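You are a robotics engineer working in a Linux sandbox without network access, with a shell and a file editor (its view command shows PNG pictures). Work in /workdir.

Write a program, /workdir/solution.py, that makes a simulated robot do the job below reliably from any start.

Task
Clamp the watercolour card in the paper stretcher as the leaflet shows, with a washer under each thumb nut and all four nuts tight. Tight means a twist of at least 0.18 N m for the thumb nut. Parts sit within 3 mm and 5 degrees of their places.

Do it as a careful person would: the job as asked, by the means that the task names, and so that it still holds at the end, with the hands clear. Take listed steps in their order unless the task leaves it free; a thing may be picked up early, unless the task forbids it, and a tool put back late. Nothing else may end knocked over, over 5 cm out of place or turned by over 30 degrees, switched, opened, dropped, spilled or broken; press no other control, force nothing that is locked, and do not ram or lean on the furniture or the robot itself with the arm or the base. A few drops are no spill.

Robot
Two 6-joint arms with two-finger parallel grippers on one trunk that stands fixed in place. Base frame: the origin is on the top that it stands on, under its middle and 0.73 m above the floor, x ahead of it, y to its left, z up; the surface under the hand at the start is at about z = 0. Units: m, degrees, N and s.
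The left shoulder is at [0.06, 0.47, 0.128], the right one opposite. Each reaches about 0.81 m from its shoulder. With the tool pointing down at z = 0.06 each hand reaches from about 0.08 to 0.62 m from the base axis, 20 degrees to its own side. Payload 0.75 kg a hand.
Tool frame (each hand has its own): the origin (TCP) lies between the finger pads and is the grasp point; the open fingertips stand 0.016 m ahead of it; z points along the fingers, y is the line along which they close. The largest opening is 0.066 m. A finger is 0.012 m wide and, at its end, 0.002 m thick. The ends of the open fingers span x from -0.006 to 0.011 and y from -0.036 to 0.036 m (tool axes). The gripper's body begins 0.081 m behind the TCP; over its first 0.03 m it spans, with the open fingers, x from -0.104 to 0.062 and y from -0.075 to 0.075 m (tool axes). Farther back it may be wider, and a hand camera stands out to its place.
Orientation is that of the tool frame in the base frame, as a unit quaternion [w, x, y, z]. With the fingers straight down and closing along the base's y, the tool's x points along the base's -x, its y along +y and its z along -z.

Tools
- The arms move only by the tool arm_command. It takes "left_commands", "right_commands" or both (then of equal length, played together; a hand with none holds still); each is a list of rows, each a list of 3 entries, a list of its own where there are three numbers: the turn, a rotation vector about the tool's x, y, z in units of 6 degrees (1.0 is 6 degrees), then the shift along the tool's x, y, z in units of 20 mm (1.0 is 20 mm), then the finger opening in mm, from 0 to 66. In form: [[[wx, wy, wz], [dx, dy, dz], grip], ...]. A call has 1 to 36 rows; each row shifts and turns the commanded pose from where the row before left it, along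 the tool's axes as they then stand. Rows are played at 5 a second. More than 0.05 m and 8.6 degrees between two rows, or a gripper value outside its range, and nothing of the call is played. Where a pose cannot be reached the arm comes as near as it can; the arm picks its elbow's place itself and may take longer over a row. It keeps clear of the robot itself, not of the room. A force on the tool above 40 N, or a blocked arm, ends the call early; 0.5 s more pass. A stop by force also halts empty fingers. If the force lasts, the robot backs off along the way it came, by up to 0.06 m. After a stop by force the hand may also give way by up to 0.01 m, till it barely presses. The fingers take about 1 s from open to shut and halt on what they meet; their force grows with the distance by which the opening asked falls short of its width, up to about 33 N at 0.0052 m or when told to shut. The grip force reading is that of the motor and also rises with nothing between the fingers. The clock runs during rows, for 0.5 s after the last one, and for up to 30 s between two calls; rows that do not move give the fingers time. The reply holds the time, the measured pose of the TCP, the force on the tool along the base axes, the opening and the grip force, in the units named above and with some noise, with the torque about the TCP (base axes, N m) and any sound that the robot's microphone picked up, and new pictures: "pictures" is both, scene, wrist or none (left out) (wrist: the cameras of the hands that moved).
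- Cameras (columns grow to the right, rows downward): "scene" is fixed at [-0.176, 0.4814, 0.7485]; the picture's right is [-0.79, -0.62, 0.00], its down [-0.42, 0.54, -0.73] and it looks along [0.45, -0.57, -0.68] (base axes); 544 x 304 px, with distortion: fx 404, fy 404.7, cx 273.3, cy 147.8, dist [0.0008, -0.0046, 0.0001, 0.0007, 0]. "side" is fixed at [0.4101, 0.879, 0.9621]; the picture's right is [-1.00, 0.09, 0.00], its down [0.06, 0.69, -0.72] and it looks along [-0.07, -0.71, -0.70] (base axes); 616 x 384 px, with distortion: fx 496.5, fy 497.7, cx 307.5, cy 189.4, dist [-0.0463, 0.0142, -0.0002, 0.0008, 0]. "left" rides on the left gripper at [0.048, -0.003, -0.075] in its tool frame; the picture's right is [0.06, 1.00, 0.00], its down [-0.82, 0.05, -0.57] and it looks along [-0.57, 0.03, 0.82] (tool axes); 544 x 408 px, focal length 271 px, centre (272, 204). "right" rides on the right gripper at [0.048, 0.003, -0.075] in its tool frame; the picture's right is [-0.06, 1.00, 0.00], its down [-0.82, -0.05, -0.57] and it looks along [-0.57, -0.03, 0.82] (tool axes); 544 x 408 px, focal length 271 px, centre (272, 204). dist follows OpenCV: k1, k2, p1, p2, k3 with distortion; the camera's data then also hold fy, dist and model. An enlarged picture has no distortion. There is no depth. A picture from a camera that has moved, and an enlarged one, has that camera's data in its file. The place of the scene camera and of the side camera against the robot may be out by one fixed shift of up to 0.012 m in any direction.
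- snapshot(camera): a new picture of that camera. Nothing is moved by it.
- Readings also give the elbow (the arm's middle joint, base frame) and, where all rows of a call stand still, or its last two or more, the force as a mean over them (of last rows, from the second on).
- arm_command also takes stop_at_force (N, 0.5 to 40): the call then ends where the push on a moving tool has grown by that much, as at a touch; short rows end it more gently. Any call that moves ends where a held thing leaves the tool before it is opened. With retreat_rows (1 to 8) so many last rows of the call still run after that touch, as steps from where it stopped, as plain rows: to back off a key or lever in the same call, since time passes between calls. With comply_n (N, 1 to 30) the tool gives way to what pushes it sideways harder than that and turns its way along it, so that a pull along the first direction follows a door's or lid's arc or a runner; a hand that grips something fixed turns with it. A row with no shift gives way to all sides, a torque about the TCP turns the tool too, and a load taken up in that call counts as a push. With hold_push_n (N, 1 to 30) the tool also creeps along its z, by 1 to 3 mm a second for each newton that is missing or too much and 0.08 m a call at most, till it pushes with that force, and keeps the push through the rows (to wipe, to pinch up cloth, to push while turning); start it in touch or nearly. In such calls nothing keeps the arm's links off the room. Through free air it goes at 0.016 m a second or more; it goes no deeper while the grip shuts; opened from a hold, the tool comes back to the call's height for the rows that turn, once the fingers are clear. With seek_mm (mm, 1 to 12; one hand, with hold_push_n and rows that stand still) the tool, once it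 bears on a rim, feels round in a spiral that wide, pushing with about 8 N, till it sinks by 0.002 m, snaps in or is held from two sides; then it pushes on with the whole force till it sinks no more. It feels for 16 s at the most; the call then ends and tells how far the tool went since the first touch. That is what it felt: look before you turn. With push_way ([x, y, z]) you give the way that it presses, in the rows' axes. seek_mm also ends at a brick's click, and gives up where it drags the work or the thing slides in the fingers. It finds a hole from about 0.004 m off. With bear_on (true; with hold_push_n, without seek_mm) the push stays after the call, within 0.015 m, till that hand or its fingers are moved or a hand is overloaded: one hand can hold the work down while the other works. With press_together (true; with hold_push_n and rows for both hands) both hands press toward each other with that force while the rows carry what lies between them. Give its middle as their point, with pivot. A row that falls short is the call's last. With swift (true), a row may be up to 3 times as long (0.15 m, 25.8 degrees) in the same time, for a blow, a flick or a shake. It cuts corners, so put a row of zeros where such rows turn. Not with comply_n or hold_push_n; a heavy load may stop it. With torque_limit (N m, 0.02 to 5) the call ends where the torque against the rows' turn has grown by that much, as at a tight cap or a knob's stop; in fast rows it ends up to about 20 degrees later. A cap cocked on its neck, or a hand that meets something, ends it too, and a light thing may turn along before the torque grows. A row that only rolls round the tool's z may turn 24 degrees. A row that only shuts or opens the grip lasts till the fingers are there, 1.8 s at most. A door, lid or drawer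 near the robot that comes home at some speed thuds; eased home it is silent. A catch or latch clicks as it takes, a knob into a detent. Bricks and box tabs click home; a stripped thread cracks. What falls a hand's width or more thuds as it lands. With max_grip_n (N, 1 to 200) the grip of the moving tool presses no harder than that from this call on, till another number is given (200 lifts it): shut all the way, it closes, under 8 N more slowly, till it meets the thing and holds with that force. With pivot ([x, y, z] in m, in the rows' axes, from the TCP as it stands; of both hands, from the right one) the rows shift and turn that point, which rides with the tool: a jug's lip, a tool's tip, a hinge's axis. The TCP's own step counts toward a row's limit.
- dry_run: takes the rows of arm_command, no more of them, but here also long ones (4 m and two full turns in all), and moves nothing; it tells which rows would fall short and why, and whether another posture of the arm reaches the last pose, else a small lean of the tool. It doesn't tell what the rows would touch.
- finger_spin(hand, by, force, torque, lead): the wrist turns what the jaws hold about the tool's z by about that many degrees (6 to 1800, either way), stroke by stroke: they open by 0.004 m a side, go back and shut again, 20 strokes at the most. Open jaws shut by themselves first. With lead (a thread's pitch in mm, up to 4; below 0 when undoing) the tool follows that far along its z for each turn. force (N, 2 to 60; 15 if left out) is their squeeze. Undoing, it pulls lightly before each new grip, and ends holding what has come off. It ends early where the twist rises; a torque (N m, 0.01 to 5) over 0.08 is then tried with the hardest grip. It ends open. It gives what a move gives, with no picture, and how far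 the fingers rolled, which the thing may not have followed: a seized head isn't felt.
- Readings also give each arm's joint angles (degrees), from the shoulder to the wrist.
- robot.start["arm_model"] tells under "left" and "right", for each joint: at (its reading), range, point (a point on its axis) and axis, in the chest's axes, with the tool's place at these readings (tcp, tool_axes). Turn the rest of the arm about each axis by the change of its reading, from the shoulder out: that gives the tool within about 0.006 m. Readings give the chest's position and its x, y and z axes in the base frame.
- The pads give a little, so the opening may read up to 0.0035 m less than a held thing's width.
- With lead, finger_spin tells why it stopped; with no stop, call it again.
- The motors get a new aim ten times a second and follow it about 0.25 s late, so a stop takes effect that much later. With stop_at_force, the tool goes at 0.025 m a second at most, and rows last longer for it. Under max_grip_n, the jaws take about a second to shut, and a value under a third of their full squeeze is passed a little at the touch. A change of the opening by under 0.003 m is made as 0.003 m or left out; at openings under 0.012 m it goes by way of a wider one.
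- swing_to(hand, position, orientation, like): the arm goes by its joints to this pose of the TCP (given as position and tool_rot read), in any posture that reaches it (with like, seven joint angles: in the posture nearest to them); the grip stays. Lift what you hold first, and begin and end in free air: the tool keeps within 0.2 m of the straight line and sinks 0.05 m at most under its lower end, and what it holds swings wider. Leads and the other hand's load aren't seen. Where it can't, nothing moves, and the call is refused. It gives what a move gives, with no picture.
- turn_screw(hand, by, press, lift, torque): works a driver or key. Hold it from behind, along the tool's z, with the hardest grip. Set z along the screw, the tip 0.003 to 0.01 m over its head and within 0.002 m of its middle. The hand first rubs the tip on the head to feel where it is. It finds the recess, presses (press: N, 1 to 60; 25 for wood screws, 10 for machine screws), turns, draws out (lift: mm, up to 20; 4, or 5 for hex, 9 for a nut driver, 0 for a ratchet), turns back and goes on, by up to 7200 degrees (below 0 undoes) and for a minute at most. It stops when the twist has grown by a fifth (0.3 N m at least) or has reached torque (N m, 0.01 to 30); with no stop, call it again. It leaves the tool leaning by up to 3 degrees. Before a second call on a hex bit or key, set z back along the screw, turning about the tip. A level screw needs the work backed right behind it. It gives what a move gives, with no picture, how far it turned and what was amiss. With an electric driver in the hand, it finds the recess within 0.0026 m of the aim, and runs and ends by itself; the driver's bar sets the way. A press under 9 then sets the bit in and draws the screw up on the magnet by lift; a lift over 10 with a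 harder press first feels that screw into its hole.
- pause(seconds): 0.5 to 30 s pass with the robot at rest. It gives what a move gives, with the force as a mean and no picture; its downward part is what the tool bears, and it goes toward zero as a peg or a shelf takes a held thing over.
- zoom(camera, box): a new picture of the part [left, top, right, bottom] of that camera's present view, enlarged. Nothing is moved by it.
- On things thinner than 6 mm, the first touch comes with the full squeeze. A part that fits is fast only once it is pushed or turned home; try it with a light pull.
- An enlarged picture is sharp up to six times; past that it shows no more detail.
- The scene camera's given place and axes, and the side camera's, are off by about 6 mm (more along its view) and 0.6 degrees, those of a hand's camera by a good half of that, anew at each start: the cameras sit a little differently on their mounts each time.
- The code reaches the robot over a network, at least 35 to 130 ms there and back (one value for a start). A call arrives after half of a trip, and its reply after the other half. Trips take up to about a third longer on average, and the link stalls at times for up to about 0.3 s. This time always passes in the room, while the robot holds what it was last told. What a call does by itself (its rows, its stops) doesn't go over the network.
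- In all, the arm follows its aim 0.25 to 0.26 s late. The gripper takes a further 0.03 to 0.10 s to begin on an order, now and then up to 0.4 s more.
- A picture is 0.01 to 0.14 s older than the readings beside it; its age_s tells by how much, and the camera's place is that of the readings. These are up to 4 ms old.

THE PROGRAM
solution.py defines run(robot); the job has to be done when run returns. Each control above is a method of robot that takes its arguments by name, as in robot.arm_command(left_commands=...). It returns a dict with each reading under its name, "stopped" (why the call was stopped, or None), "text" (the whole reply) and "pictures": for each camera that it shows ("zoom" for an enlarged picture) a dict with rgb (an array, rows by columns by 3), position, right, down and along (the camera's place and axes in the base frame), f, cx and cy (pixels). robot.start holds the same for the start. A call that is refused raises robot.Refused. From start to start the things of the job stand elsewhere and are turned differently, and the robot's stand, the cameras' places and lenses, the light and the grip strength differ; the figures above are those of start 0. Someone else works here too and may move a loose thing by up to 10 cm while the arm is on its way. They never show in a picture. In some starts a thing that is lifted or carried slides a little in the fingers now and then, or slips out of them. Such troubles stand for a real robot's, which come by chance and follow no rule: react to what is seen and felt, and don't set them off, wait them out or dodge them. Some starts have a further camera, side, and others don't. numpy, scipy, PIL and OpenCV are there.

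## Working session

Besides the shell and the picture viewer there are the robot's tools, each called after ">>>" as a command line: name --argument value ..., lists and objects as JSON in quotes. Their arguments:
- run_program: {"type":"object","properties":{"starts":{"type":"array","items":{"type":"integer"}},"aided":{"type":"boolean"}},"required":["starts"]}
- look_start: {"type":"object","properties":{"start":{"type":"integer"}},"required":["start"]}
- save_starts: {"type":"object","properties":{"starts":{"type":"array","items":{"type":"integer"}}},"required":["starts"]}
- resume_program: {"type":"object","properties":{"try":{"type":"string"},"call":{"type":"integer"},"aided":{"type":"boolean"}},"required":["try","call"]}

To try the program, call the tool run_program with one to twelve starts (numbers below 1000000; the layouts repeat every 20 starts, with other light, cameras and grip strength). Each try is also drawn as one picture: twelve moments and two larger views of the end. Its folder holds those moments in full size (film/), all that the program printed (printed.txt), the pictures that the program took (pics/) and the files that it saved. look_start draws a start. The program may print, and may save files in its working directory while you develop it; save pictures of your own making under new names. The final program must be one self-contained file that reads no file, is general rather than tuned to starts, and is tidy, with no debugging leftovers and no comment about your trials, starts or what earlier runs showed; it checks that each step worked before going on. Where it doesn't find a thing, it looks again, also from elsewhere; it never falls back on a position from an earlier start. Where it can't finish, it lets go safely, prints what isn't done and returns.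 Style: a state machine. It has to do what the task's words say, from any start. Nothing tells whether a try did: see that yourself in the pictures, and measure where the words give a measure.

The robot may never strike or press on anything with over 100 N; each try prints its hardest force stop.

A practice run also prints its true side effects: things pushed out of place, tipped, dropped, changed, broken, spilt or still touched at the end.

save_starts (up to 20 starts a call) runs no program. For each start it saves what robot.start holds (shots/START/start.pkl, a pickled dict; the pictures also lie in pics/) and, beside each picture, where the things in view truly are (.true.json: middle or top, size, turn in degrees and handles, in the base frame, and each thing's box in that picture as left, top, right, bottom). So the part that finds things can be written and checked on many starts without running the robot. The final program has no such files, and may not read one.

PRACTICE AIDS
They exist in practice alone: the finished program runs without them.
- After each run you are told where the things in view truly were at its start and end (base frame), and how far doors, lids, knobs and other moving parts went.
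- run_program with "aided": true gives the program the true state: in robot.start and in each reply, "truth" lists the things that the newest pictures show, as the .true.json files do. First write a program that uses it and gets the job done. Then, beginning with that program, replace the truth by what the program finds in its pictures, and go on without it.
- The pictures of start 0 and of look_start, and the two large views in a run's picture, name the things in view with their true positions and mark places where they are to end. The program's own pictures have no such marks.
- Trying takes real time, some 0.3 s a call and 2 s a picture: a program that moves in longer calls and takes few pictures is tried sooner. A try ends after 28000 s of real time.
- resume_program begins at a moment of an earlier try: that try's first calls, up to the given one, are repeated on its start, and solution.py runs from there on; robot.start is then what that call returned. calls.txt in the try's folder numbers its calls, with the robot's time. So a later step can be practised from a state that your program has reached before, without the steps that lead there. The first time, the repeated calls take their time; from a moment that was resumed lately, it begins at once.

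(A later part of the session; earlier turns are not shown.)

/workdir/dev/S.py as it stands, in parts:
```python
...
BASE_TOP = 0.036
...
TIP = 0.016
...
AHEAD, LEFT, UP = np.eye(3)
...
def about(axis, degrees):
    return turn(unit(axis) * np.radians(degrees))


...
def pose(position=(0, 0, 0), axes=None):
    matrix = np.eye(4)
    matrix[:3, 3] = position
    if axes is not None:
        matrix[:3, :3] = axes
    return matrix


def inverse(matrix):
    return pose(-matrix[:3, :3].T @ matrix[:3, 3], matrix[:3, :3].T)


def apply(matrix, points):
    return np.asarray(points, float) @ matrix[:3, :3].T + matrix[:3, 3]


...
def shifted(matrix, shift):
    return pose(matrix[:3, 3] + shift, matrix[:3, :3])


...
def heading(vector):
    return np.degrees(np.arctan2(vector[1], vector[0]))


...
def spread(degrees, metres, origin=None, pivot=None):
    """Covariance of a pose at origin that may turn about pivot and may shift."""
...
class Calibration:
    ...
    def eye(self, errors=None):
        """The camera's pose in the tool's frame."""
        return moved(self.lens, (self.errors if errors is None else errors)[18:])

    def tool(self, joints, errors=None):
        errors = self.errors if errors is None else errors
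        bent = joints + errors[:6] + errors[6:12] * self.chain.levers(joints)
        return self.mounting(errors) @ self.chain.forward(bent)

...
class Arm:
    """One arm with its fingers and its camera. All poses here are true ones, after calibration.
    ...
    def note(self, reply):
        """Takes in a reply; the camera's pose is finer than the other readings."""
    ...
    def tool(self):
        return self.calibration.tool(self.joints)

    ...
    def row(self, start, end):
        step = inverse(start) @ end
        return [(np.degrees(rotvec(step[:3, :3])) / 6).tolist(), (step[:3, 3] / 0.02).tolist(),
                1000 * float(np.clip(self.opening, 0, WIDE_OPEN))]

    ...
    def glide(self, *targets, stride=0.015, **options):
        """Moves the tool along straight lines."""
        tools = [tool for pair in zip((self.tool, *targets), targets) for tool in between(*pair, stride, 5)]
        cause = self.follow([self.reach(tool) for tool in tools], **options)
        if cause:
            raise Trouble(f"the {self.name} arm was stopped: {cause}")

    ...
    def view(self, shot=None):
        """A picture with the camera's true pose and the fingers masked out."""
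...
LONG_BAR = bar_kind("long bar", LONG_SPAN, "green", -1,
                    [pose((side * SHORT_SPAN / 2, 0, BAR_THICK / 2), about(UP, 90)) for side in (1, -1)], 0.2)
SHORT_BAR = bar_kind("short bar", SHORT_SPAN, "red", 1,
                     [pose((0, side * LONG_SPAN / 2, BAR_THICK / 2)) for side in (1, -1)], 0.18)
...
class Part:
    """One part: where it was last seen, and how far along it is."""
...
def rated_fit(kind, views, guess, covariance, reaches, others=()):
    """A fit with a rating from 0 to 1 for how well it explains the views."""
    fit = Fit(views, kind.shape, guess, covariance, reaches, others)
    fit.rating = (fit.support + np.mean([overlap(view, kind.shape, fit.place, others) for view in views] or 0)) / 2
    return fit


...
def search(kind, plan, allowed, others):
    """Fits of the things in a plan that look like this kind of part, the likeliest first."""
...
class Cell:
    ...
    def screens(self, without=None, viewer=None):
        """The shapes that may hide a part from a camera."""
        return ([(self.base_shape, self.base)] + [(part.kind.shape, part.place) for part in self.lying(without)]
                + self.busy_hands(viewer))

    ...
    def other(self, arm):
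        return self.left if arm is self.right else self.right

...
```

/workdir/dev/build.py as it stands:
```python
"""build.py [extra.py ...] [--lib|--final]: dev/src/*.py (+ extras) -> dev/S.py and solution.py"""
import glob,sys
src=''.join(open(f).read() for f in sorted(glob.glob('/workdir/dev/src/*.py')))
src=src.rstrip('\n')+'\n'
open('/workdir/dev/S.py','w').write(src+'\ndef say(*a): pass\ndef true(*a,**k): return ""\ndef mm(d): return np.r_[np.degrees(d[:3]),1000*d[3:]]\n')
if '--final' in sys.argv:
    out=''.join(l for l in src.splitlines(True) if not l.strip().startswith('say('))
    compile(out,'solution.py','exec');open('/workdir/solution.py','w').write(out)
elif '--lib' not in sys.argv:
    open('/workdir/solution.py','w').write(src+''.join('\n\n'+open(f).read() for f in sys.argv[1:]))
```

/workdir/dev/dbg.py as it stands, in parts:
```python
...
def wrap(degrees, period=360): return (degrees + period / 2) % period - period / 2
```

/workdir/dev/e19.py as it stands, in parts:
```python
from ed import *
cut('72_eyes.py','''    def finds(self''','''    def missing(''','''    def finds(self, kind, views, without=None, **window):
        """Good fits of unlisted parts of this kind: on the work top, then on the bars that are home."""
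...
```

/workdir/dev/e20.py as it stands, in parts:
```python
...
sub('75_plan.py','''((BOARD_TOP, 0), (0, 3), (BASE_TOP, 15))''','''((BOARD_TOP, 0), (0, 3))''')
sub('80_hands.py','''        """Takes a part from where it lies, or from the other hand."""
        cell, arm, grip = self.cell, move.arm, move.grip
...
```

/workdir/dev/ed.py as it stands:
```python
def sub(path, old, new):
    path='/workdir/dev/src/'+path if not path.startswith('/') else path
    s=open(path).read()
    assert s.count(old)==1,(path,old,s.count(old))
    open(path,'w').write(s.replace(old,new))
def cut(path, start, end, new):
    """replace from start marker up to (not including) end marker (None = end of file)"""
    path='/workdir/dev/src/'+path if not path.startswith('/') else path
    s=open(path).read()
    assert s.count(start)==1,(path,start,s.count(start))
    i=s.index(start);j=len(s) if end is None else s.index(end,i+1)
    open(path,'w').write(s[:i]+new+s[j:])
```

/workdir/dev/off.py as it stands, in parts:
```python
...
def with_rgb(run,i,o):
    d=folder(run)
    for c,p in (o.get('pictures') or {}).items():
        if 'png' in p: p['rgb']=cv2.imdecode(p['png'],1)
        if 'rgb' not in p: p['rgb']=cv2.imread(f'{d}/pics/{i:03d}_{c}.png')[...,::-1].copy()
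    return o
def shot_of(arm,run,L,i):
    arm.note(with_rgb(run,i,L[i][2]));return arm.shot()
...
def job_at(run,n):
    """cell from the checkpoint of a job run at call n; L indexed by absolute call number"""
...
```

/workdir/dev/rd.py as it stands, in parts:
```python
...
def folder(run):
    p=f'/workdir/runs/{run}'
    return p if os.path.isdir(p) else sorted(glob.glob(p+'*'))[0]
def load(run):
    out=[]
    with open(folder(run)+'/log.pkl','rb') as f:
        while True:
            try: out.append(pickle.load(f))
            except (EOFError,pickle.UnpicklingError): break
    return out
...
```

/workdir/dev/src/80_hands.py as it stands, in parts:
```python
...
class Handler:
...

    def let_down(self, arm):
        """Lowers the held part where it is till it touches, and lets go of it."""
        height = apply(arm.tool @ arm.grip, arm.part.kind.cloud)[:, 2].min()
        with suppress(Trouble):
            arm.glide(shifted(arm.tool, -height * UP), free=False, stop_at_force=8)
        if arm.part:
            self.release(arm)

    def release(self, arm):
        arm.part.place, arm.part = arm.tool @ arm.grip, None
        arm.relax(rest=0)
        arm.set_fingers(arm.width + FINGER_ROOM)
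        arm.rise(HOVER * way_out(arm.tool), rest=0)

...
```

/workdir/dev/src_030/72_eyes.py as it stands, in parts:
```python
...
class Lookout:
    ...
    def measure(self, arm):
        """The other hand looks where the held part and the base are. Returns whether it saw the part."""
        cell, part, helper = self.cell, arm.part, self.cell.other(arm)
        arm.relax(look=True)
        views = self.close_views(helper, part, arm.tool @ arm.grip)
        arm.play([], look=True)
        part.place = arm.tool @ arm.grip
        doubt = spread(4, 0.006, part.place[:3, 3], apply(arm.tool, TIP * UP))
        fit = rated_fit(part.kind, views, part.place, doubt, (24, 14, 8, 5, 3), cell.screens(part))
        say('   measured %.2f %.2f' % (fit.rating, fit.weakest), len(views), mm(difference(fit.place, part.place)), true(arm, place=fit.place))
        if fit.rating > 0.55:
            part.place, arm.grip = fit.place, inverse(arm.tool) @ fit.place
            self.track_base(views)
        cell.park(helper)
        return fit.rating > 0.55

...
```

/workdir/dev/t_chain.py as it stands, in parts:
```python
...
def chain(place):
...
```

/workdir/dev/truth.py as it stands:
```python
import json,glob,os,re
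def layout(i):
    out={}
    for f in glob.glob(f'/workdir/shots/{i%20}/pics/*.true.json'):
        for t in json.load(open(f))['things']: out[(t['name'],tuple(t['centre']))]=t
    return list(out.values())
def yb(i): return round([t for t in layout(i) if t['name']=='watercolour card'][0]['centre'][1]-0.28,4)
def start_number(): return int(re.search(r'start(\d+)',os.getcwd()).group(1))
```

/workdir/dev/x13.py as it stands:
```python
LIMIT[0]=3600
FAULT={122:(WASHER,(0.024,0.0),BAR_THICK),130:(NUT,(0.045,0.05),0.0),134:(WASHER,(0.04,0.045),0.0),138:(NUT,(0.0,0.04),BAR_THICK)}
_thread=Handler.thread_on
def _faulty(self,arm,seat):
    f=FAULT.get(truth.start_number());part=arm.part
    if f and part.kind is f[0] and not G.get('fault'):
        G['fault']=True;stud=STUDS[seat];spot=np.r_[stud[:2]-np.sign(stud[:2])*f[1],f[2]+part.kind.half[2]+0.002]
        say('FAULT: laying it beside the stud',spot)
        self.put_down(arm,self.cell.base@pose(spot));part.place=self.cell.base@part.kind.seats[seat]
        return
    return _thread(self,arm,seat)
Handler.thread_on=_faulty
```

```bash
cd /workdir
python3 - <<'EOF'
import re,numpy as np,glob
np.set_printoptions(precision=1,suppress=True,linewidth=200)
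R=[];names=[]
pat=re.compile(r'TRUE err \[([^\]]*)\] dyaw (\S+) tilt (\d+)/(\d+)')
for p in sorted(glob.glob('runs/02[6-8]_start*/out.txt')+glob.glob('runs/030_start*/out.txt')):
    L=open(p).read().split('\n');kind=''
    for i,l in enumerate(L):
        if 'grip long' in l: kind='long'
        if 'grip short' in l: kind='short'
        if l.startswith('   measured') and pat.search(l) and pat.search(L[i-1]):
            a,b=pat.search(L[i-1]),pat.search(l);f=lambda m:np.r_[np.array(m[1].split(),float),float(m[2]),int(m[3])-int(m[4])]
            A,B=f(a),f(b)
            if kind=='long': A[[0,1]]=A[[1,0]];B[[0,1]]=B[[1,0]]
            R.append(np.r_[A,B,float(l.split()[1])]);names.append((p[5:17],kind,re.search(r'#(\d+)',l)[1]))
R=np.array(R);print(len(R),'cols along across z yaw tilt')
for n,c in(('own',slice(0,5)),('helper',slice(5,10))):
    print(n,'p50',np.percentile(abs(R[:,c]),50,0),'p90',np.percentile(abs(R[:,c]),90,0),'max',abs(R[:,c]).max(0))
for k in np.argsort(-np.abs(R[:,6:8]).max(1))[:7]: print(names[k],R[k,:5],R[k,5:])
print()
for k in np.argsort(-np.abs(R[:,1:3]).max(1))[:5]: print(names[k],R[k,:5],R[k,5:])
print()
for k in np.argsort(-np.abs(R[:,4]))[:4]: print(names[k],R[k,:5],R[k,5:])
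EOF
grep -n "def spread" -A14 dev/src/10_geometry.py
```

```text
139 cols along across z yaw tilt
own p50 [0.6 0.6 0.3 0.2 0. ] p90 [1.6 1.1 0.8 0.3 1. ] max [2.7 1.6 1.2 0.5 1. ]
helper p50 [0.5 0.4 0.6 0.2 1. ] p90 [1.2 0.9 1.4 0.6 1. ] max [3.9 4.5 5.5 1.6 3. ]
('030_start134', 'short', '271') [-1.4 -0.  -0.1  0.2 -1. ] [-0.9  4.5  5.5 -1.6  3.   0.9]
('030_start134', 'short', '224') [-0.1  0.7  1.   0.4 -1. ] [-1.1  2.3  3.5 -1.3  2.   0.9]
('028_start71/', 'long', '113') [-2.6 -1.4 -0.6 -0.1 -1. ] [-0.4  0.6 -2.9  0.1  0.   0.9]
('030_start138', 'short', '223') [1.6 0.3 0.6 0.  1. ] [-1.   1.9  2.5 -0.4  0.   1. ]
('028_start71/', 'short', '313') [ 1.4  0.6 -0.3 -0.2  1. ] [ 0.8 -2.1 -1.4 -0.3  0.   0.9]
('026_start21/', 'short', '214') [-0.1 -0.5 -0.1  0.1 -1. ] [-0.5 -0.9 -1.6 -0.1  1.   1. ]
('027_start54/', 'long', '143') [ 0.1 -0.6  0.6 -0.2  1. ] [-0.1  1.2 -1.6 -0.   0.   0.9]

('026_start36/', 'long', '136') [ 0.1 -1.6  0.5 -0.2  0. ] [-0.3  0.1 -0.5  0.  -1.   0.9]
('028_start65/', 'long', '98') [-1.1  1.6  0.  -0.3 -1. ] [ 0.4  0.1  1.6 -0.5  1.   0.9]
('028_start71/', 'long', '191') [ 0.3 -1.6 -0.3  0.1  1. ] [-0.6  0.7  0.2  0.   1.   0.9]
('026_start31/', 'short', '227') [ 1.1 -1.5 -0.9 -0.2  0. ] [-0.5 -0.5 -1.6  1.1  1.   0.9]
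('028_start75/', 'long', '128') [-1.3 -1.5 -0.4 -0.1  0. ] [ 0.   0.3 -0.8  0.2  0.   0.9]

('026_start21/', 'short', '214') [-0.1 -0.5 -0.1  0.1 -1. ] [-0.5 -0.9 -1.6 -0.1  1.   1. ]
('026_start24/', 'long', '116') [-0.7  1.   0.1 -0.1 -1. ] [ 0.8  0.9 -0.7 -0.2  1.   0.9]
('026_start29/', 'short', '194') [-1.   0.7 -0.7 -0.2 -1. ] [-0.6 -0.4 -0.3 -0.2  1.   1. ]
('026_start25/', 'short', '227') [-0.3 -0.5  0.3 -0.  -1. ] [0.2 0.4 0.  0.  0.  0.9]
92:def spread(degrees, metres, origin=None, pivot=None):
93-    """Covariance of a pose at origin that may turn about pivot and may shift."""
94-    sigma = np.r_[np.radians(np.broadcast_to(degrees, 3)), np.broadcast_to(metres, 3)]
95-    carry = np.eye(6)
96-    if pivot is not None:
97-        carry[3:, :3] = np.cross(np.eye(3), np.asarray(origin) - pivot).T
98-    return carry @ np.diag(sigma ** 2) @ carry.T
99-
100-
```

```bash
cd /workdir/dev; cat > t_meas.py <<'EOF'
from off import *
import re,os
np.set_printoptions(precision=1,suppress=True,linewidth=200)
pat=re.compile(r'TRUE err \[([^\]]*)\] dyaw (\S+) tilt (\d+)/(\d+) \[([^\]]*)\] #(\d+)')
OUT=[]
for run in sys.argv[1:]:
    T=open(f'/workdir/runs/{run}/out.txt').read().split('\n');L=load(run);kind=None
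    cks=sorted(int(os.path.basename(p).split('_')[1]) for p in glob.glob(folder(run)+'/ck_*'))
    for i,l in enumerate(T):
        if 'grip long' in l: kind=LONG_BAR
        if 'grip short' in l: kind=SHORT_BAR
        if not(l.startswith('   measured') and pat.search(l) and pat.search(T[i-1])): continue
        a,b=pat.search(T[i-1]),pat.search(l);n=int(b[6]);ck=max(c for c in cks if c<n)
        cell=job_at(run,ck);d=pickle.load(open(glob.glob(folder(run)+f'/ck_{ck:03d}_*')[0],'rb'))
        W=d['base0']@inverse(pose([0.36,truth.yb(int(run.split('start')[1])),BASE_TOP]))
        name='left' if 'left_commands' in L[n][1] else 'right';arm=getattr(cell,name);helper=cell.other(arm)
        idx=[j for j in range(int(a[6])+1,n) if helper.name in (L[j][2].get('pictures') or {})][-2:]
        views=[helper.view(shot_of(helper,run,L,j)) for j in idx]
        arm.note(with_rgb(run,n,L[n][2]));c=np.array(b[5].split(','),float)
        t=min((t for t in L[n][2]['truth'] if 'bar' in t['name']),key=lambda t:np.linalg.norm(c-t['centre']))
        own=W@pose(c+np.array(a[1].split(),float)/1000,about(UP,t['yaw']+float(a[2])))
        part=Part(kind,own);arm.part=part;cell.parts.append(part);row=[]
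        def err(P):
            Q=inverse(W)@P;e=1000*(Q[:3,3]-c);e[:2]=e[1::-1] if kind is LONG_BAR else e[:2];return np.r_[e,wrap(heading(Q[:3,0])-t['yaw'],90)]
        ax=np.kron(np.eye(2),own[:3,:3])
        for doubt,reach in((spread(4,0.006,own[:3,3],apply(arm.tool,TIP*UP)),(24,14,8,5,3)),
                           (ax@spread((1,1,0.5),(0.004,0.0015,0.0007))@ax.T,(12,8,5,3)),
                           (ax@spread((0.5,0.5,0.25),(0.003,0.001,0.0003))@ax.T,(12,8,5,3)),
                           (ax@spread((0.3,0.3,0.1),(0.002,0.0005,0.00015))@ax.T,(12,8,5,3))):
            f=rated_fit(kind,views,own,doubt,reach,cell.screens(part));row.append(np.r_[err(f.place),10*f.rating])
        OUT.append([np.r_[err(own),0]]+row)
        if np.abs(np.array(row)[:,:3]).max()>2.2: print(run[3:],n,*OUT[-1],flush=True)
    del L
O=np.abs(np.array(OUT));print(len(O))
for k in range(O.shape[1]): print(k,'rms',np.sqrt((O[:,k]**2).mean(0)).round(2).tolist(),'max',O[:,k].max(0),'min rating',O[:,k,4].min())
EOF
(python3 t_meas.py 030_start134 028_start71 030_start138 028_start65 028_start75 > /tmp/m1.txt 2>&1 &
python3 t_meas.py 030_start101 030_start113 030_start122 030_start130 030_start135 028_start57 > /tmp/m2.txt 2>&1 ; wait); cat /tmp/m1.txt /tmp/m2.txt | cut -c1-230
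```

```text
_start134 224 [-0.1  0.7  1.   0.4  0. ] [-1.1  2.3  3.5 -1.2  9.1] [-1.1  0.7  1.4  0.3  9.1] [-0.9  0.5  1.1  0.4  9.1] [-0.8  0.5  1.   0.4  9.1]
_start134 271 [-1.4  0.  -0.1  0.2  0. ] [-0.9  4.5  5.5 -1.6  9. ] [-0.8  1.1  1.   0.4  9.1] [-0.6  0.8  0.1  0.3  8.8] [-0.6  0.7 -0.1  0.2  8.7]
_start71 113 [-2.6 -1.4 -0.6 -0.1  0. ] [-0.4  0.6 -2.8  0.1  9.2] [-0.4  0.7 -1.2  0.1  9.2] [-0.4  0.7 -0.8  0.   9.2] [-0.4  0.6 -0.6  0.   9.2]
_start138 223 [1.6 0.3 0.6 0.  0. ] [-1.   1.8  2.3 -0.3  9.7] [-0.8  1.2  0.9  0.1  9.6] [-0.8  1.1  0.7  0.1  9.6] [-0.8  1.1  0.6  0.1  9.6]
26
0 rms [1.25, 0.9, 0.53, 0.21, 0.0] max [2.6 1.6 1.1 0.5 0. ] min rating 0.0
1 rms [0.74, 1.24, 1.58, 0.48, 9.26] max [1.5 4.5 5.5 1.6 9.7] min rating 8.720241698474805
2 rms [0.72, 0.64, 0.62, 0.23, 9.26] max [1.5 1.5 1.4 0.5 9.7] min rating 8.822494205162677
3 rms [0.71, 0.62, 0.51, 0.22, 9.24] max [1.5 1.5 1.1 0.4 9.7] min rating 8.797452308294972
4 rms [0.71, 0.57, 0.5, 0.21, 9.21] max [1.5 1.2 1.  0.5 9.7] min rating 8.667576284444491
_start101 187 [-1.3  0.9  0.6 -0.1  0. ] [-2.3 -0.2 -1.2  0.2  9.6] [-2.2  0.5 -0.6 -0.3  9.6] [-2.3  1.1 -0.1 -0.3  9.6] [-2.3  1.4  0.3 -0.1  9.6]
25
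0 rms [1.16, 0.56, 0.43, 0.2, 0.0] max [2.5 1.3 1.2 0.4 0. ] min rating 0.0
1 rms [0.95, 0.32, 0.61, 0.27, 9.31] max [2.3 0.9 1.3 0.6 9.8] min rating 8.621673249217903
2 rms [0.93, 0.42, 0.37, 0.22, 9.31] max [2.2 0.9 0.8 0.4 9.7] min rating 8.594261550989067
3 rms [0.94, 0.53, 0.34, 0.22, 9.3] max [2.3 1.2 0.7 0.4 9.7] min rating 8.592307952308678
4 rms [0.95, 0.6, 0.37, 0.2, 9.28] max [2.3 1.4 1.  0.4 9.7] min rating 8.572794397602596
```

```bash
cd /workdir/dev; cat > e21.py <<'EOF'
from ed import *
sub('72_eyes.py','''        """The other hand looks where the held part and the base are. Returns whether it saw the part."""''',
'''        """The other hand looks where the held bar and the base are. Returns whether it saw the bar.

        The bar's height and lean are already well known from its own hand's camera.
        """''')
sub('72_eyes.py','''        doubt = spread(4, 0.006, part.place[:3, 3], apply(arm.tool, TIP * UP))
''','''        axes = np.kron(np.eye(2), part.place[:3, :3])
        doubt = axes @ spread((1, 1, 0.5), (0.006, 0.0015, 0.0007)) @ axes.T
''')
cut('80_hands.py','''    def let_down(self''','''    def release(self''','''    def let_down(self, arm):
        """Lowers the held part where it is till the hand lags behind, and lets go of it."""
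        start = arm.tool
        height = apply(start @ arm.grip, arm.part.kind.cloud)[:, 2].min()
        with suppress(Trouble):
            for depth in np.arange(0.005, height + 0.005, 0.005):
                arm.glide(shifted(start, -depth * UP), free=False)
                if arm.tool[2, 3] > start[2, 3] - depth + 0.007:
                    break
        if arm.part:
            self.release(arm)

''')
EOF
python3 e21.py; python3 build.py --lib
python3 - <<'EOF'
import re
s=open('t_meas.py').read()
i=s.index('for doubt,reach in(');j=s.index('            f=rated_fit')
s=s[:i]+'for doubt,reach in((ax@spread((1,1,0.5),(0.006,0.0015,0.0007))@ax.T,(24,14,8,5,3)),):\n'+s[j:]
open('t_meas2.py','w').write(s)
EOF
(python3 t_meas2.py 030_start134 028_start71 030_start138 028_start65 028_start75 > /tmp/m1.txt 2>&1; python3 t_chain.py 030_start129 $(ls ../runs/030_start129 | grep ck_ | sed -n 12p | cut -d_ -f2) 1 14 >> /tmp/m1.txt 2>&1 ) &
ls ../runs/030_start135 | grep ck_ | cut -d_ -f2 | tr '\n' ' '; grep -n "move.*seat None" ../runs/030_start135/out.txt | cut -c1-150; grep -n -B4 "move.*seat None" ../runs/030_start135/out.txt | grep inspect | cut -c1-120; wait; cat /tmp/m1.txt | cut -c1-200
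```

```text
030 071 082 089 091 1020 123 127 166 192 202 234 254 303 346 387 413 509 529 643 649 685 803 858 923 925 353:   move left cost 67 seat None pitch 12 [ 3.    0.   13.79] [ 240.86 -105.67   16.06]
402:   move left cost 69 seat None pitch 12 [ 3.    0.   13.79] [ 240.58 -107.94   16.02]
631:   move left cost 68 seat None pitch 150 [ 3.25  0.   10.33] [268.38 215.9   28.38]
643:   move left cost 73 seat None pitch 15 [ 2.16  0.   16.91] [ 239.31 -124.18   21.71]
760:   move left cost 73 seat None pitch 130 [ 0.62  0.   12.89] [267.6  232.39  26.4 ]
775:   move left cost 68 seat None pitch 40 [ 0.68  0.   10.42] [358.73 -27.21  45.71]
351-   inspect washer [313.99 240.95  21.38] tilt 0 0.85 [0.87 0.85]
400-   inspect washer [313.64 298.02  21.53] tilt 0 0.87 [0.91 0.84]
629-   inspect thumb nut [175.86 164.96   7.69] tilt 180 0.82 [0.85 0.87]
641-   inspect thumb nut [172.79 230.92   7.98] tilt 1 0.91 [0.91 0.93]
758-   inspect thumb nut [175.94 164.93   8.46] tilt 179 0.85 [0.89 0.86]
773-   inspect thumb nut [269.57 232.3   24.48] tilt 91 0.87 [0.9  0.85]
26
0 rms [1.25, 0.9, 0.53, 0.21, 0.0] max [2.6 1.6 1.1 0.5 0. ] min rating 0.0
1 rms [0.72, 0.64, 0.62, 0.23, 9.25] max [1.5 1.5 1.4 0.5 9.7] min rating 8.819505270548724
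(490,81) t90 h-165: l p65 (459,50) t90 > l p45 (250,171) t0 > l p0 (272,4) t0 10s
(296,-321) t90 h-129: r p45 (306,-389) t0 > r p0 (434,-223) t0 1s
(226,-355) t0 h0: r p0 (434,-223) t0 0s
(245,63) t180 h-180: l p135 (280,171) t90 > l p40 (250,211) t0 > l p0 (272,4) t0 4s
(215,-202) t90 h93: r p-70 (247,-269) t18 > r p0 (434,-223) t0 2s
(164,-234) t90 h113: r p-70 (217,-269) t18 > r p0 (434,-223) t0 3s
(153,-60) t180 h-180: l p155 (280,171) t108 > l p55 (250,191) t18 > l p0 (272,4) t0 13s
(237,158) t90 h45: l p45 (250,171) t0 > l p0 (272,4) t0 1s
(213,154) t180 h-180: l p135 (280,171) t90 > l p40 (250,211) t0 > l p0 (272,4) t0 4s
(313,233) t0 h0: l p0 (272,4) t0 0s
(129,-173) t90 h94: r p-70 (217,-269) t18 > r p0 (434,-223) t0 2s
(133,-86) t90 h172: r p110 (276,-389) t90 > r p40 (276,-389) t0 > r p0 (434,-223) t0 6s
(234,119) t0 h0: l p0 (272,4) t0 0s
(490,-31) t90 h-81: r p60 (427,-290) t90 > r p45 (426,-390) t0 > r p0 (434,-223) t0 7s
```

```bash
cd /workdir/dev; (python3 t_chain.py 030_start135 803 1 0 > /tmp/c1.txt 2>&1 &  python3 t_chain.py 030_start135 803 2 16 > /tmp/c2.txt 2>&1; wait); cat /tmp/c1.txt /tmp/c2.txt | cut -c1-220
```

```text
(254,228) t90 h0: l p-90 (268,232) t90 > r p40 (420,-247) t0 > r p0 (456,-180) t0 8s
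(254,228) t90 h45: l p40 (238,52) t0 > r p10 (456,-180) t0 3s
(254,228) t90 h90: l p40 (238,52) t0 > r p-10 (456,-180) t0 2s
(254,228) t90 h135: l p90 (268,212) t90 > l p-50 (238,52) t0 > r p10 (456,-180) t0 9s
(254,228) t90 h180: l p90 (268,212) t90 > l p-50 (238,52) t0 > r p5 (456,-180) t0 8s
(254,228) t90 h-135: l p90 (268,212) t90 > l p-50 (238,52) t0 > r p10 (456,-180) t0 9s
(254,228) t90 h-90: r p40 (420,-247) t0 > r p0 (456,-180) t0 1s
(254,228) t90 h-45: l p40 (238,52) t0 > r p10 (456,-180) t0 2s
(244,-136) t90 h33: r p-100 (300,-287) t90 > r p45 (300,-347) t0 > r p0 (456,-180) t0 7s
(263,246) t0 h0: l p-15 (239,-108) t0 > r p0 (456,-180) t0 1s
(332,105) t180 h-180: l p-140 (298,213) t90 > l p-50 (238,52) t0 > r p10 (456,-180) t0 7s
(374,-248) t90 h-60: r p40 (390,-307) t0 > r p0 (456,-180) t0 0s
(511,-178) t180 h-180: r p-160 (480,-347) t108 > r p55 (480,-367) t18 > r p0 (456,-180) t0 13s
(258,-312) t180 h-180: r p-140 (300,-347) t90 > r p40 (300,-347) t0 > r p0 (456,-180) t0 4s
(162,278) t0 h0: l p-15 (239,-108) t0 > r p0 (456,-180) t0 1s
(313,173) t180 h-180: l p-140 (298,213) t90 > l p-50 (238,52) t0 > r p10 (456,-180) t0 7s
(356,118) t180 h-180: l p-160 (298,213) t108 > l p-90 (298,213) t90 > r p40 (420,-247) t0 > r p0 (456,-180) t0 19s
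(187,272) t90 h-20: l p40 (238,52) t0 > r p10 (456,-180) t0 2s
(410,-264) t180 h-180: r p-140 (420,-347) t90 > r p40 (390,-367) t0 > r p0 (456,-180) t0 4s
(506,-223) t90 h-116: r p40 (420,-267) t0 > r p0 (456,-180) t0 0s
(480,-249) t180 h-180: r p-140 (480,-347) t90 > r p40 (420,-367) t0 > r p0 (456,-180) t0 4s
(172,137) t180 h-180: l p135 (268,212) t90 > r p40 (420,-247) t0 > r p0 (456,-180) t0 16s
(514,-106) t90 h-96: r p-70 (420,-247) t18 > r p0 (456,-180) t0 3s
(508,-213) t180 h-180: r p-140 (480,-347) t90 > r p40 (420,-367) t0 > r p0 (456,-180) t0 6s
```

```bash
cd /workdir; sed -i 's/^FAULT=.*/FAULT={134:(WASHER,(0.04,0.045),0.005)}/' dev/x13.py; python3 dev/build.py dev/xjob.py dev/x13.py; python3 -c "import ast;ast.parse(open('solution.py').read())"; cp -r dev/src dev/src_031
```

```text
(no output)
```

>>> run_program --starts '[129,101,135,134,139,144,145,156]' --aided true

```text
start 129: the program ran to its end; ended at 2210 s after 1011 calls; force stops 0; side effects: none; picture: runs/031_start129/film.png
truly, at the start (base frame, m): watercolour card middle [0.42, 0.172, 0.041], turned -90.0 degrees; long clamp bar middle [0.36, -0.293, 0.02], turned 0.0 degrees; short clamp bar middle [0.467, -0.401, 0.02], turned -176.0 degrees; long clamp bar middle [0.36, -0.353, 0.02], turned 0.0 degrees; short clamp bar middle [0.322, -0.541, 0.017], turned 74.0 degrees; washer middle [0.3, 0.257, 0.022], turned -90.0 degrees; washer middle [0.3, 0.2, 0.022], turned -90.0 degrees; washer middle [0.3, 0.143, 0.022], turned -90.0 degrees; washer middle [0.3, 0.086, 0.022], turned -90.0 degrees; thumb nut middle [0.246, 0.163, 0.02], turned 5.0 degrees; thumb nut middle [0.171, 0.272, 0.008], turned 121.0 degrees; thumb nut middle [0.184, 0.025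, 0.012], turned 85.0 degrees; thumb nut middle [0.186, -0.053, 0.012], turned -91.0 degrees; stretcher base middle [0.36, -0.108, 0.041], turned -90.0 degrees; stretcher parts board middle [0.36, -0.108, 0.02], turned -90.0 degrees; brush handle middle [0.33, 0.367, 0.053], turned -90.0 degrees
truly, at the end (base frame, m): watercolour card middle [0.36, -0.109, 0.035], turned -91.0 degrees; long clamp bar middle [0.276, -0.107, 0.044], turned 89.0 degrees; short clamp bar middle [0.357, -0.221, 0.044], turned 180.0 degrees; long clamp bar middle [0.441, -0.109, 0.044], turned 90.0 degrees; short clamp bar middle [0.359, 0.005, 0.044], turned 180.0 degrees; washer middle [0.275, -0.22, 0.054], turned -22.0 degrees; washer middle [0.44, -0.221, 0.054], turned -16.0 degrees; washer middle [0.442, 0.004, 0.054], turned -70.0 degrees; washer middle [0.277, 0.006, 0.054], turned -87.0 degrees; thumb nut middle [0.441, 0.004, 0.064], turned -3.0 degrees; thumb nut middle [0.276, -0.221, 0.064], turned 73.0 degrees; thumb nut middle [0.277, 0.005, 0.064], turned 67.0 degrees; thumb nut middle [0.44, -0.222, 0.064], turned 127.0 degrees; brush handle middle [0.33, 0.367, 0.053], turned -90.0 degrees; water pot middle [0.33, 0.447, 0.036], turned -90.0 degrees; brush head middle [0.25, 0.367, 0.041], turned -90.0 degrees
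The card is clamped, and all four thumb nuts are tight.

start 101: the program ran to its end; ended at 2268 s after 1090 calls; force stops 0; side effects: none; picture: runs/031_start101/film.png
truly, at the start (base frame, m): watercolour card middle [0.42, 0.172, 0.041], turned -90.0 degrees; long clamp bar middle [0.36, -0.293, 0.02], turned 0.0 degrees; short clamp bar middle [0.314, -0.395, 0.02], turned -170.0 degrees; long clamp bar middle [0.422, -0.532, 0.014], turned 179.0 degrees; short clamp bar middle [0.36, -0.473, 0.02], turned 0.0 degrees; washer middle [0.3, 0.257, 0.022], turned -90.0 degrees; washer middle [0.3, 0.2, 0.022], turned -90.0 degrees; washer middle [0.3, 0.143, 0.022], turned -90.0 degrees; washer middle [0.3, 0.086, 0.022], turned -90.0 degrees; thumb nut middle [0.154, 0.093, 0.008], turned 13.0 degrees; thumb nut middle [0.184, 0.128, 0.012], turned -91.0 degrees; thumb nut middle [0.156, 0.247, 0.008], turned 20.0 degrees; thumb nut middle [0.186, -0.199, 0.012], turned -80.0 degrees; stretcher base middle [0.36, -0.108, 0.041], turned -90.0 degrees; stretcher parts board middle [0.36, -0.108, 0.02], turned -90.0 degrees; brush handle middle [0.33, 0.367, 0.053], turned -90.0 degrees
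truly, at the end (base frame, m): watercolour card middle [0.359, -0.109, 0.035], turned -91.0 degrees; long clamp bar middle [0.276, -0.108, 0.044], turned 89.0 degrees; short clamp bar middle [0.357, -0.222, 0.044], turned 179.0 degrees; long clamp bar middle [0.441, -0.111, 0.044], turned -91.0 degrees; short clamp bar middle [0.36, 0.004, 0.044], turned -1.0 degrees; washer middle [0.438, -0.223, 0.054], turned -172.0 degrees; washer middle [0.274, -0.221, 0.054], turned -160.0 degrees; washer middle [0.443, 0.003, 0.054], turned -71.0 degrees; washer middle [0.279, 0.006, 0.054], turned -100.0 degrees; thumb nut middle [0.439, -0.223, 0.064], turned 161.0 degrees; thumb nut middle [0.279, 0.006, 0.064], turned 136.0 degrees; thumb nut middle [0.443, 0.003, 0.064], turned 48.0 degrees; thumb nut middle [0.275, -0.22, 0.064], turned -106.0 degrees; brush handle middle [0.33, 0.367, 0.053], turned -90.0 degrees; water pot middle [0.33, 0.447, 0.036], turned -90.0 degrees; brush head middle [0.25, 0.367, 0.041], turned -90.0 degrees
The card is clamped, and all four thumb nuts are tight.

start 135: the program ran to its end; ended at 2144 s after 967 calls; force stops 0; side effects: none; picture: runs/031_start135/film.png
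truly, at the start (base frame, m): watercolour card middle [0.42, 0.222, 0.041], turned -90.0 degrees; long clamp bar middle [0.409, -0.489, 0.015], turned -171.0 degrees; short clamp bar middle [0.339, -0.38, 0.02], turned -180.0 degrees; long clamp bar middle [0.296, -0.301, 0.02], turned -1.0 degrees; short clamp bar middle [0.36, -0.423, 0.02], turned 0.0 degrees; washer middle [0.3, 0.307, 0.022], turned -90.0 degrees; washer middle [0.3, 0.25, 0.022], turned -90.0 degrees; washer middle [0.3, 0.193, 0.022], turned -90.0 degrees; washer middle [0.3, 0.136, 0.022], turned -90.0 degrees; thumb nut middle [0.493, 0.1, 0.02], turned -65.0 degrees; thumb nut middle [0.159, 0.241, 0.008], turned 177.0 degrees; thumb nut middle [0.184, 0.06, 0.008], turned 80.0 degrees; thumb nut middle [0.162, 0.175, 0.008], turned -144.0 degrees; stretcher base middle [0.36, -0.058, 0.041], turned -90.0 degrees; stretcher parts board middle [0.36, -0.058, 0.02], turned -90.0 degrees; brush handle middle [0.33, 0.417, 0.053], turned -90.0 degrees
truly, at the end (base frame, m): watercolour card middle [0.359, -0.06, 0.035], turned -91.0 degrees; long clamp bar middle [0.442, -0.061, 0.044], turned -91.0 degrees; short clamp bar middle [0.358, -0.173, 0.044], turned 179.0 degrees; long clamp bar middle [0.276, -0.059, 0.044], turned 89.0 degrees; short clamp bar middle [0.361, 0.054, 0.044], turned 179.0 degrees; washer middle [0.439, -0.174, 0.054], turned -132.0 degrees; washer middle [0.275, -0.171, 0.054], turned -85.0 degrees; washer middle [0.442, 0.052, 0.054], turned -92.0 degrees; washer middle [0.279, 0.055, 0.054], turned -87.0 degrees; thumb nut middle [0.442, 0.053, 0.064], turned -105.0 degrees; thumb nut middle [0.275, -0.171, 0.064], turned 167.0 degrees; thumb nut middle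 [0.278, 0.055, 0.064], turned -40.0 degrees; thumb nut middle [0.439, -0.173, 0.064], turned -110.0 degrees; brush handle middle [0.33, 0.417, 0.053], turned -90.0 degrees; brush head middle [0.25, 0.417, 0.041], turned -90.0 degrees; water pot middle [0.33, 0.497, 0.036], turned -90.0 degrees
The card is clamped, and all four thumb nuts are tight.

start 134: the program ran to its end; ended at 2212 s after 1045 calls; force stops 0; side effects: none; picture: runs/031_start134/film.png
truly, at the start (base frame, m): watercolour card middle [0.42, 0.222, 0.041], turned -90.0 degrees; long clamp bar middle [0.36, -0.243, 0.02], turned 0.0 degrees; short clamp bar middle [0.329, -0.497, 0.008], turned 171.0 degrees; long clamp bar middle [0.35, -0.337, 0.02], turned 6.0 degrees; short clamp bar middle [0.283, -0.411, 0.02], turned -174.0 degrees; washer middle [0.3, 0.307, 0.022], turned -90.0 degrees; washer middle [0.3, 0.25, 0.022], turned -90.0 degrees; washer middle [0.3, 0.193, 0.022], turned -90.0 degrees; washer middle [0.3, 0.136, 0.022], turned -90.0 degrees; thumb nut middle [0.217, 0.153, 0.02], turned 1.0 degrees; thumb nut middle [0.502, 0.044, 0.02], turned -101.0 degrees; thumb nut middle [0.189, 0.331, 0.01], turned -110.0 degrees; thumb nut middle [0.21, 0.107, 0.02], turned 150.0 degrees; stretcher base middle [0.36, -0.058, 0.041], turned -90.0 degrees; stretcher parts board middle [0.36, -0.058, 0.02], turned -90.0 degrees; brush handle middle [0.33, 0.417, 0.053], turned -90.0 degrees
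truly, at the end (base frame, m): watercolour card middle [0.358, -0.059, 0.035], turned -90.0 degrees; long clamp bar middle [0.276, -0.059, 0.044], turned 90.0 degrees; short clamp bar middle [0.358, 0.054, 0.044], turned 0.0 degrees; long clamp bar middle [0.441, -0.06, 0.044], turned 90.0 degrees; short clamp bar middle [0.358, -0.172, 0.044], turned 179.0 degrees; washer middle [0.44, -0.173, 0.054], turned -159.0 degrees; washer middle [0.276, -0.173, 0.054], turned -53.0 degrees; washer middle [0.441, 0.052, 0.054], turned -90.0 degrees; washer middle [0.276, 0.053, 0.054], turned -105.0 degrees; thumb nut middle [0.276, -0.172, 0.064], turned -16.0 degrees; thumb nut middle [0.277, 0.054, 0.064], turned 138.0 degrees; thumb nut middle [0.44, -0.173, 0.064], turned -171.0 degrees; thumb nut middle [0.441, 0.053, 0.064], turned -178.0 degrees; brush handle middle [0.33, 0.417, 0.053], turned -90.0 degrees; brush head middle [0.25, 0.417, 0.041], turned -90.0 degrees; water pot middle [0.33, 0.497, 0.036], turned -90.0 degrees
The card is clamped, and all four thumb nuts are tight.

start 139: the program ran to its end; ended at 1910 s after 860 calls; force stops 0; side effects: none; picture: runs/031_start139/film.png
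truly, at the start (base frame, m): watercolour card middle [0.42, 0.172, 0.041], turned -90.0 degrees; long clamp bar middle [0.36, -0.293, 0.02], turned 0.0 degrees; short clamp bar middle [0.451, -0.512, 0.02], turned 90.0 degrees; long clamp bar middle [0.36, -0.353, 0.02], turned 0.0 degrees; short clamp bar middle [0.314, -0.457, 0.02], turned 2.0 degrees; washer middle [0.3, 0.257, 0.022], turned -90.0 degrees; washer middle [0.3, 0.2, 0.022], turned -90.0 degrees; washer middle [0.3, 0.143, 0.022], turned -90.0 degrees; washer middle [0.3, 0.086, 0.022], turned -90.0 degrees; thumb nut middle [0.178, 0.146, 0.008], turned 172.0 degrees; thumb nut middle [0.216, 0.248, 0.02], turned 78.0 degrees; thumb nut middle [0.219, -0.042, 0.02], turned -160.0 degrees; thumb nut middle [0.141, 0.241, 0.008], turned 116.0 degrees; stretcher base middle [0.36, -0.108, 0.041], turned -90.0 degrees; brush handle middle [0.33, 0.367, 0.053], turned -90.0 degrees; stretcher parts board middle [0.36, -0.108, 0.02], turned -90.0 degrees
truly, at the end (base frame, m): watercolour card middle [0.358, -0.108, 0.035], turned -89.0 degrees; long clamp bar middle [0.276, -0.108, 0.044], turned 90.0 degrees; short clamp bar middle [0.357, 0.005, 0.044], turned -180.0 degrees; long clamp bar middle [0.441, -0.108, 0.044], turned 90.0 degrees; short clamp bar middle [0.359, -0.221, 0.044], turned 0.0 degrees; washer middle [0.276, -0.222, 0.054], turned -151.0 degrees; washer middle [0.441, -0.221, 0.054], turned -157.0 degrees; washer middle [0.441, 0.004, 0.054], turned -64.0 degrees; washer middle [0.276, 0.005, 0.054], turned -82.0 degrees; thumb nut middle [0.276, 0.005, 0.064], turned 33.0 degrees; thumb nut middle [0.276, -0.221, 0.064], turned -1.0 degrees; thumb nut middle [0.44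, -0.221, 0.064], turned 112.0 degrees; thumb nut middle [0.44, 0.005, 0.064], turned 153.0 degrees; brush handle middle [0.33, 0.367, 0.053], turned -90.0 degrees; water pot middle [0.33, 0.447, 0.036], turned -90.0 degrees; brush head middle [0.25, 0.367, 0.041], turned -90.0 degrees
The card is clamped, and all four thumb nuts are tight.

start 144: the program ran to its end; ended at 2009 s after 866 calls; force stops 0; side effects: none; picture: runs/031_start144/film.png
truly, at the start (base frame, m): watercolour card middle [0.42, 0.122, 0.041], turned -90.0 degrees; long clamp bar middle [0.341, -0.351, 0.02], turned -170.0 degrees; short clamp bar middle [0.443, -0.464, 0.02], turned 170.0 degrees; long clamp bar middle [0.207, -0.158, 0.02], turned -97.0 degrees; short clamp bar middle [0.283, -0.559, 0.02], turned 93.0 degrees; washer middle [0.3, 0.207, 0.022], turned -90.0 degrees; washer middle [0.3, 0.15, 0.022], turned -90.0 degrees; washer middle [0.3, 0.093, 0.022], turned -90.0 degrees; washer middle [0.3, 0.036, 0.022], turned -90.0 degrees; thumb nut middle [0.169, 0.166, 0.008], turned -8.0 degrees; thumb nut middle [0.145, 0.122, 0.008], turned -102.0 degrees; thumb nut middle [0.508, -0.12, 0.02], turned -125.0 degrees; thumb nut middle [0.503, -0.047, 0.02], turned -82.0 degrees; stretcher base middle [0.36, -0.158, 0.041], turned -90.0 degrees; stretcher parts board middle [0.36, -0.158, 0.02], turned -90.0 degrees; brush handle middle [0.33, 0.317, 0.053], turned -90.0 degrees
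truly, at the end (base frame, m): watercolour card middle [0.358, -0.159, 0.035], turned -90.0 degrees; long clamp bar middle [0.441, -0.16, 0.044], turned -90.0 degrees; short clamp bar middle [0.358, -0.273, 0.044], turned 180.0 degrees; long clamp bar middle [0.276, -0.16, 0.044], turned -90.0 degrees; short clamp bar middle [0.359, -0.046, 0.044], turned 180.0 degrees; washer middle [0.439, -0.273, 0.054], turned 172.0 degrees; washer middle [0.276, -0.272, 0.054], turned -159.0 degrees; washer middle [0.44, -0.047, 0.055], turned -118.0 degrees; thumb nut middle [0.276, -0.272, 0.064], turned -21.0 degrees; thumb nut middle [0.44, -0.273, 0.064], turned -167.0 degrees; thumb nut middle [0.276, -0.046, 0.064], turned -145.0 degrees; thumb nut middle [0.534, -0.052, 0.008], turned -111.0 degrees; water pot middle [0.33, 0.397, 0.036], turned -90.0 degrees; brush handle middle [0.33, 0.317, 0.053], turned -90.0 degrees; water pot lid middle [0.25, 0.397, 0.018], turned -90.0 degrees; blotting block middle [0.25, 0.477, 0.023], turned -90.0 degrees
Not done: 1 x thumb nut (neither hand can get at the thumb nut)

start 145: the program ran to its end; ended at 1889 s after 898 calls; force stops 0; side effects: none; picture: runs/031_start145/film.png
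truly, at the start (base frame, m): watercolour card middle [0.42, 0.172, 0.041], turned -90.0 degrees; long clamp bar middle [0.36, -0.293, 0.02], turned 0.0 degrees; short clamp bar middle [0.36, -0.413, 0.02], turned 0.0 degrees; long clamp bar middle [0.36, -0.353, 0.02], turned 0.0 degrees; short clamp bar middle [0.388, -0.521, 0.02], turned 42.0 degrees; washer middle [0.3, 0.257, 0.022], turned -90.0 degrees; washer middle [0.3, 0.2, 0.022], turned -90.0 degrees; washer middle [0.3, 0.143, 0.022], turned -90.0 degrees; washer middle [0.3, 0.086, 0.022], turned -90.0 degrees; thumb nut middle [0.209, 0.133, 0.02], turned -47.0 degrees; thumb nut middle [0.155, 0.041, 0.008], turned 69.0 degrees; thumb nut middle [0.179, -0.033, 0.008], turned 162.0 degrees; thumb nut middle [0.229, -0.006, 0.02], turned 48.0 degrees; stretcher base middle [0.36, -0.108, 0.041], turned -90.0 degrees; stretcher parts board middle [0.36, -0.108, 0.02], turned -90.0 degrees; brush handle middle [0.33, 0.367, 0.053], turned -90.0 degrees
truly, at the end (base frame, m): watercolour card middle [0.358, -0.108, 0.035], turned -90.0 degrees; long clamp bar middle [0.276, -0.109, 0.044], turned 90.0 degrees; short clamp bar middle [0.359, -0.222, 0.044], turned 0.0 degrees; long clamp bar middle [0.441, -0.108, 0.044], turned 90.0 degrees; short clamp bar middle [0.359, 0.005, 0.044], turned -179.0 degrees; washer middle [0.278, -0.222, 0.054], turned -134.0 degrees; washer middle [0.441, -0.221, 0.054], turned -150.0 degrees; washer middle [0.441, 0.005, 0.054], turned -90.0 degrees; washer middle [0.276, 0.004, 0.054], turned -85.0 degrees; thumb nut middle [0.44, 0.005, 0.064], turned -43.0 degrees; thumb nut middle [0.278, -0.222, 0.064], turned 106.0 degrees; thumb nut middle [0.442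, -0.221, 0.064], turned 144.0 degrees; thumb nut middle [0.276, 0.004, 0.064], turned -83.0 degrees; brush handle middle [0.33, 0.367, 0.053], turned -90.0 degrees; water pot middle [0.33, 0.447, 0.036], turned -90.0 degrees; brush head middle [0.25, 0.367, 0.041], turned -90.0 degrees
The card is clamped, and all four thumb nuts are tight.

start 156: the program ran to its end; ended at 1921 s after 842 calls; force stops 0; side effects: none; picture: runs/031_start156/film.png
truly, at the start (base frame, m): watercolour card middle [0.42, 0.222, 0.041], turned -90.0 degrees; long clamp bar middle [0.36, -0.243, 0.02], turned 0.0 degrees; short clamp bar middle [0.36, -0.363, 0.02], turned 0.0 degrees; long clamp bar middle [0.36, -0.303, 0.02], turned 0.0 degrees; short clamp bar middle [0.331, -0.5, 0.008], turned 173.0 degrees; washer middle [0.3, 0.307, 0.022], turned -90.0 degrees; washer middle [0.3, 0.25, 0.022], turned -90.0 degrees; washer middle [0.3, 0.193, 0.022], turned -90.0 degrees; washer middle [0.3, 0.136, 0.022], turned -90.0 degrees; thumb nut middle [0.242, 0.206, 0.02], turned 29.0 degrees; thumb nut middle [0.163, -0.054, 0.008], turned 54.0 degrees; thumb nut middle [0.187, -0.106, 0.01], turned -149.0 degrees; thumb nut middle [0.212, 0.092, 0.02], turned -77.0 degrees; stretcher base middle [0.36, -0.058, 0.041], turned -90.0 degrees; stretcher parts board middle [0.36, -0.058, 0.02], turned -90.0 degrees; brush handle middle [0.33, 0.417, 0.053], turned -90.0 degrees
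truly, at the end (base frame, m): watercolour card middle [0.358, -0.059, 0.035], turned -91.0 degrees; long clamp bar middle [0.276, -0.06, 0.044], turned 90.0 degrees; short clamp bar middle [0.359, -0.172, 0.044], turned 0.0 degrees; long clamp bar middle [0.441, -0.059, 0.044], turned 90.0 degrees; short clamp bar middle [0.357, 0.053, 0.044], turned 0.0 degrees; washer middle [0.277, -0.172, 0.054], turned -98.0 degrees; washer middle [0.441, -0.172, 0.054], turned -94.0 degrees; washer middle [0.44, 0.055, 0.054], turned -91.0 degrees; washer middle [0.276, 0.053, 0.054], turned -83.0 degrees; thumb nut middle [0.44, 0.054, 0.064], turned 9.0 degrees; thumb nut middle [0.277, -0.172, 0.064], turned -91.0 degrees; thumb nut middle [0.441, -0.172, 0.064], turned -30.0 degrees; thumb nut middle [0.276, 0.054, 0.064], turned -105.0 degrees; brush handle middle [0.33, 0.417, 0.053], turned -90.0 degrees; brush head middle [0.25, 0.417, 0.041], turned -90.0 degrees; water pot middle [0.33, 0.497, 0.036], turned -90.0 degrees
The card is clamped, and all four thumb nuts are tight.
```

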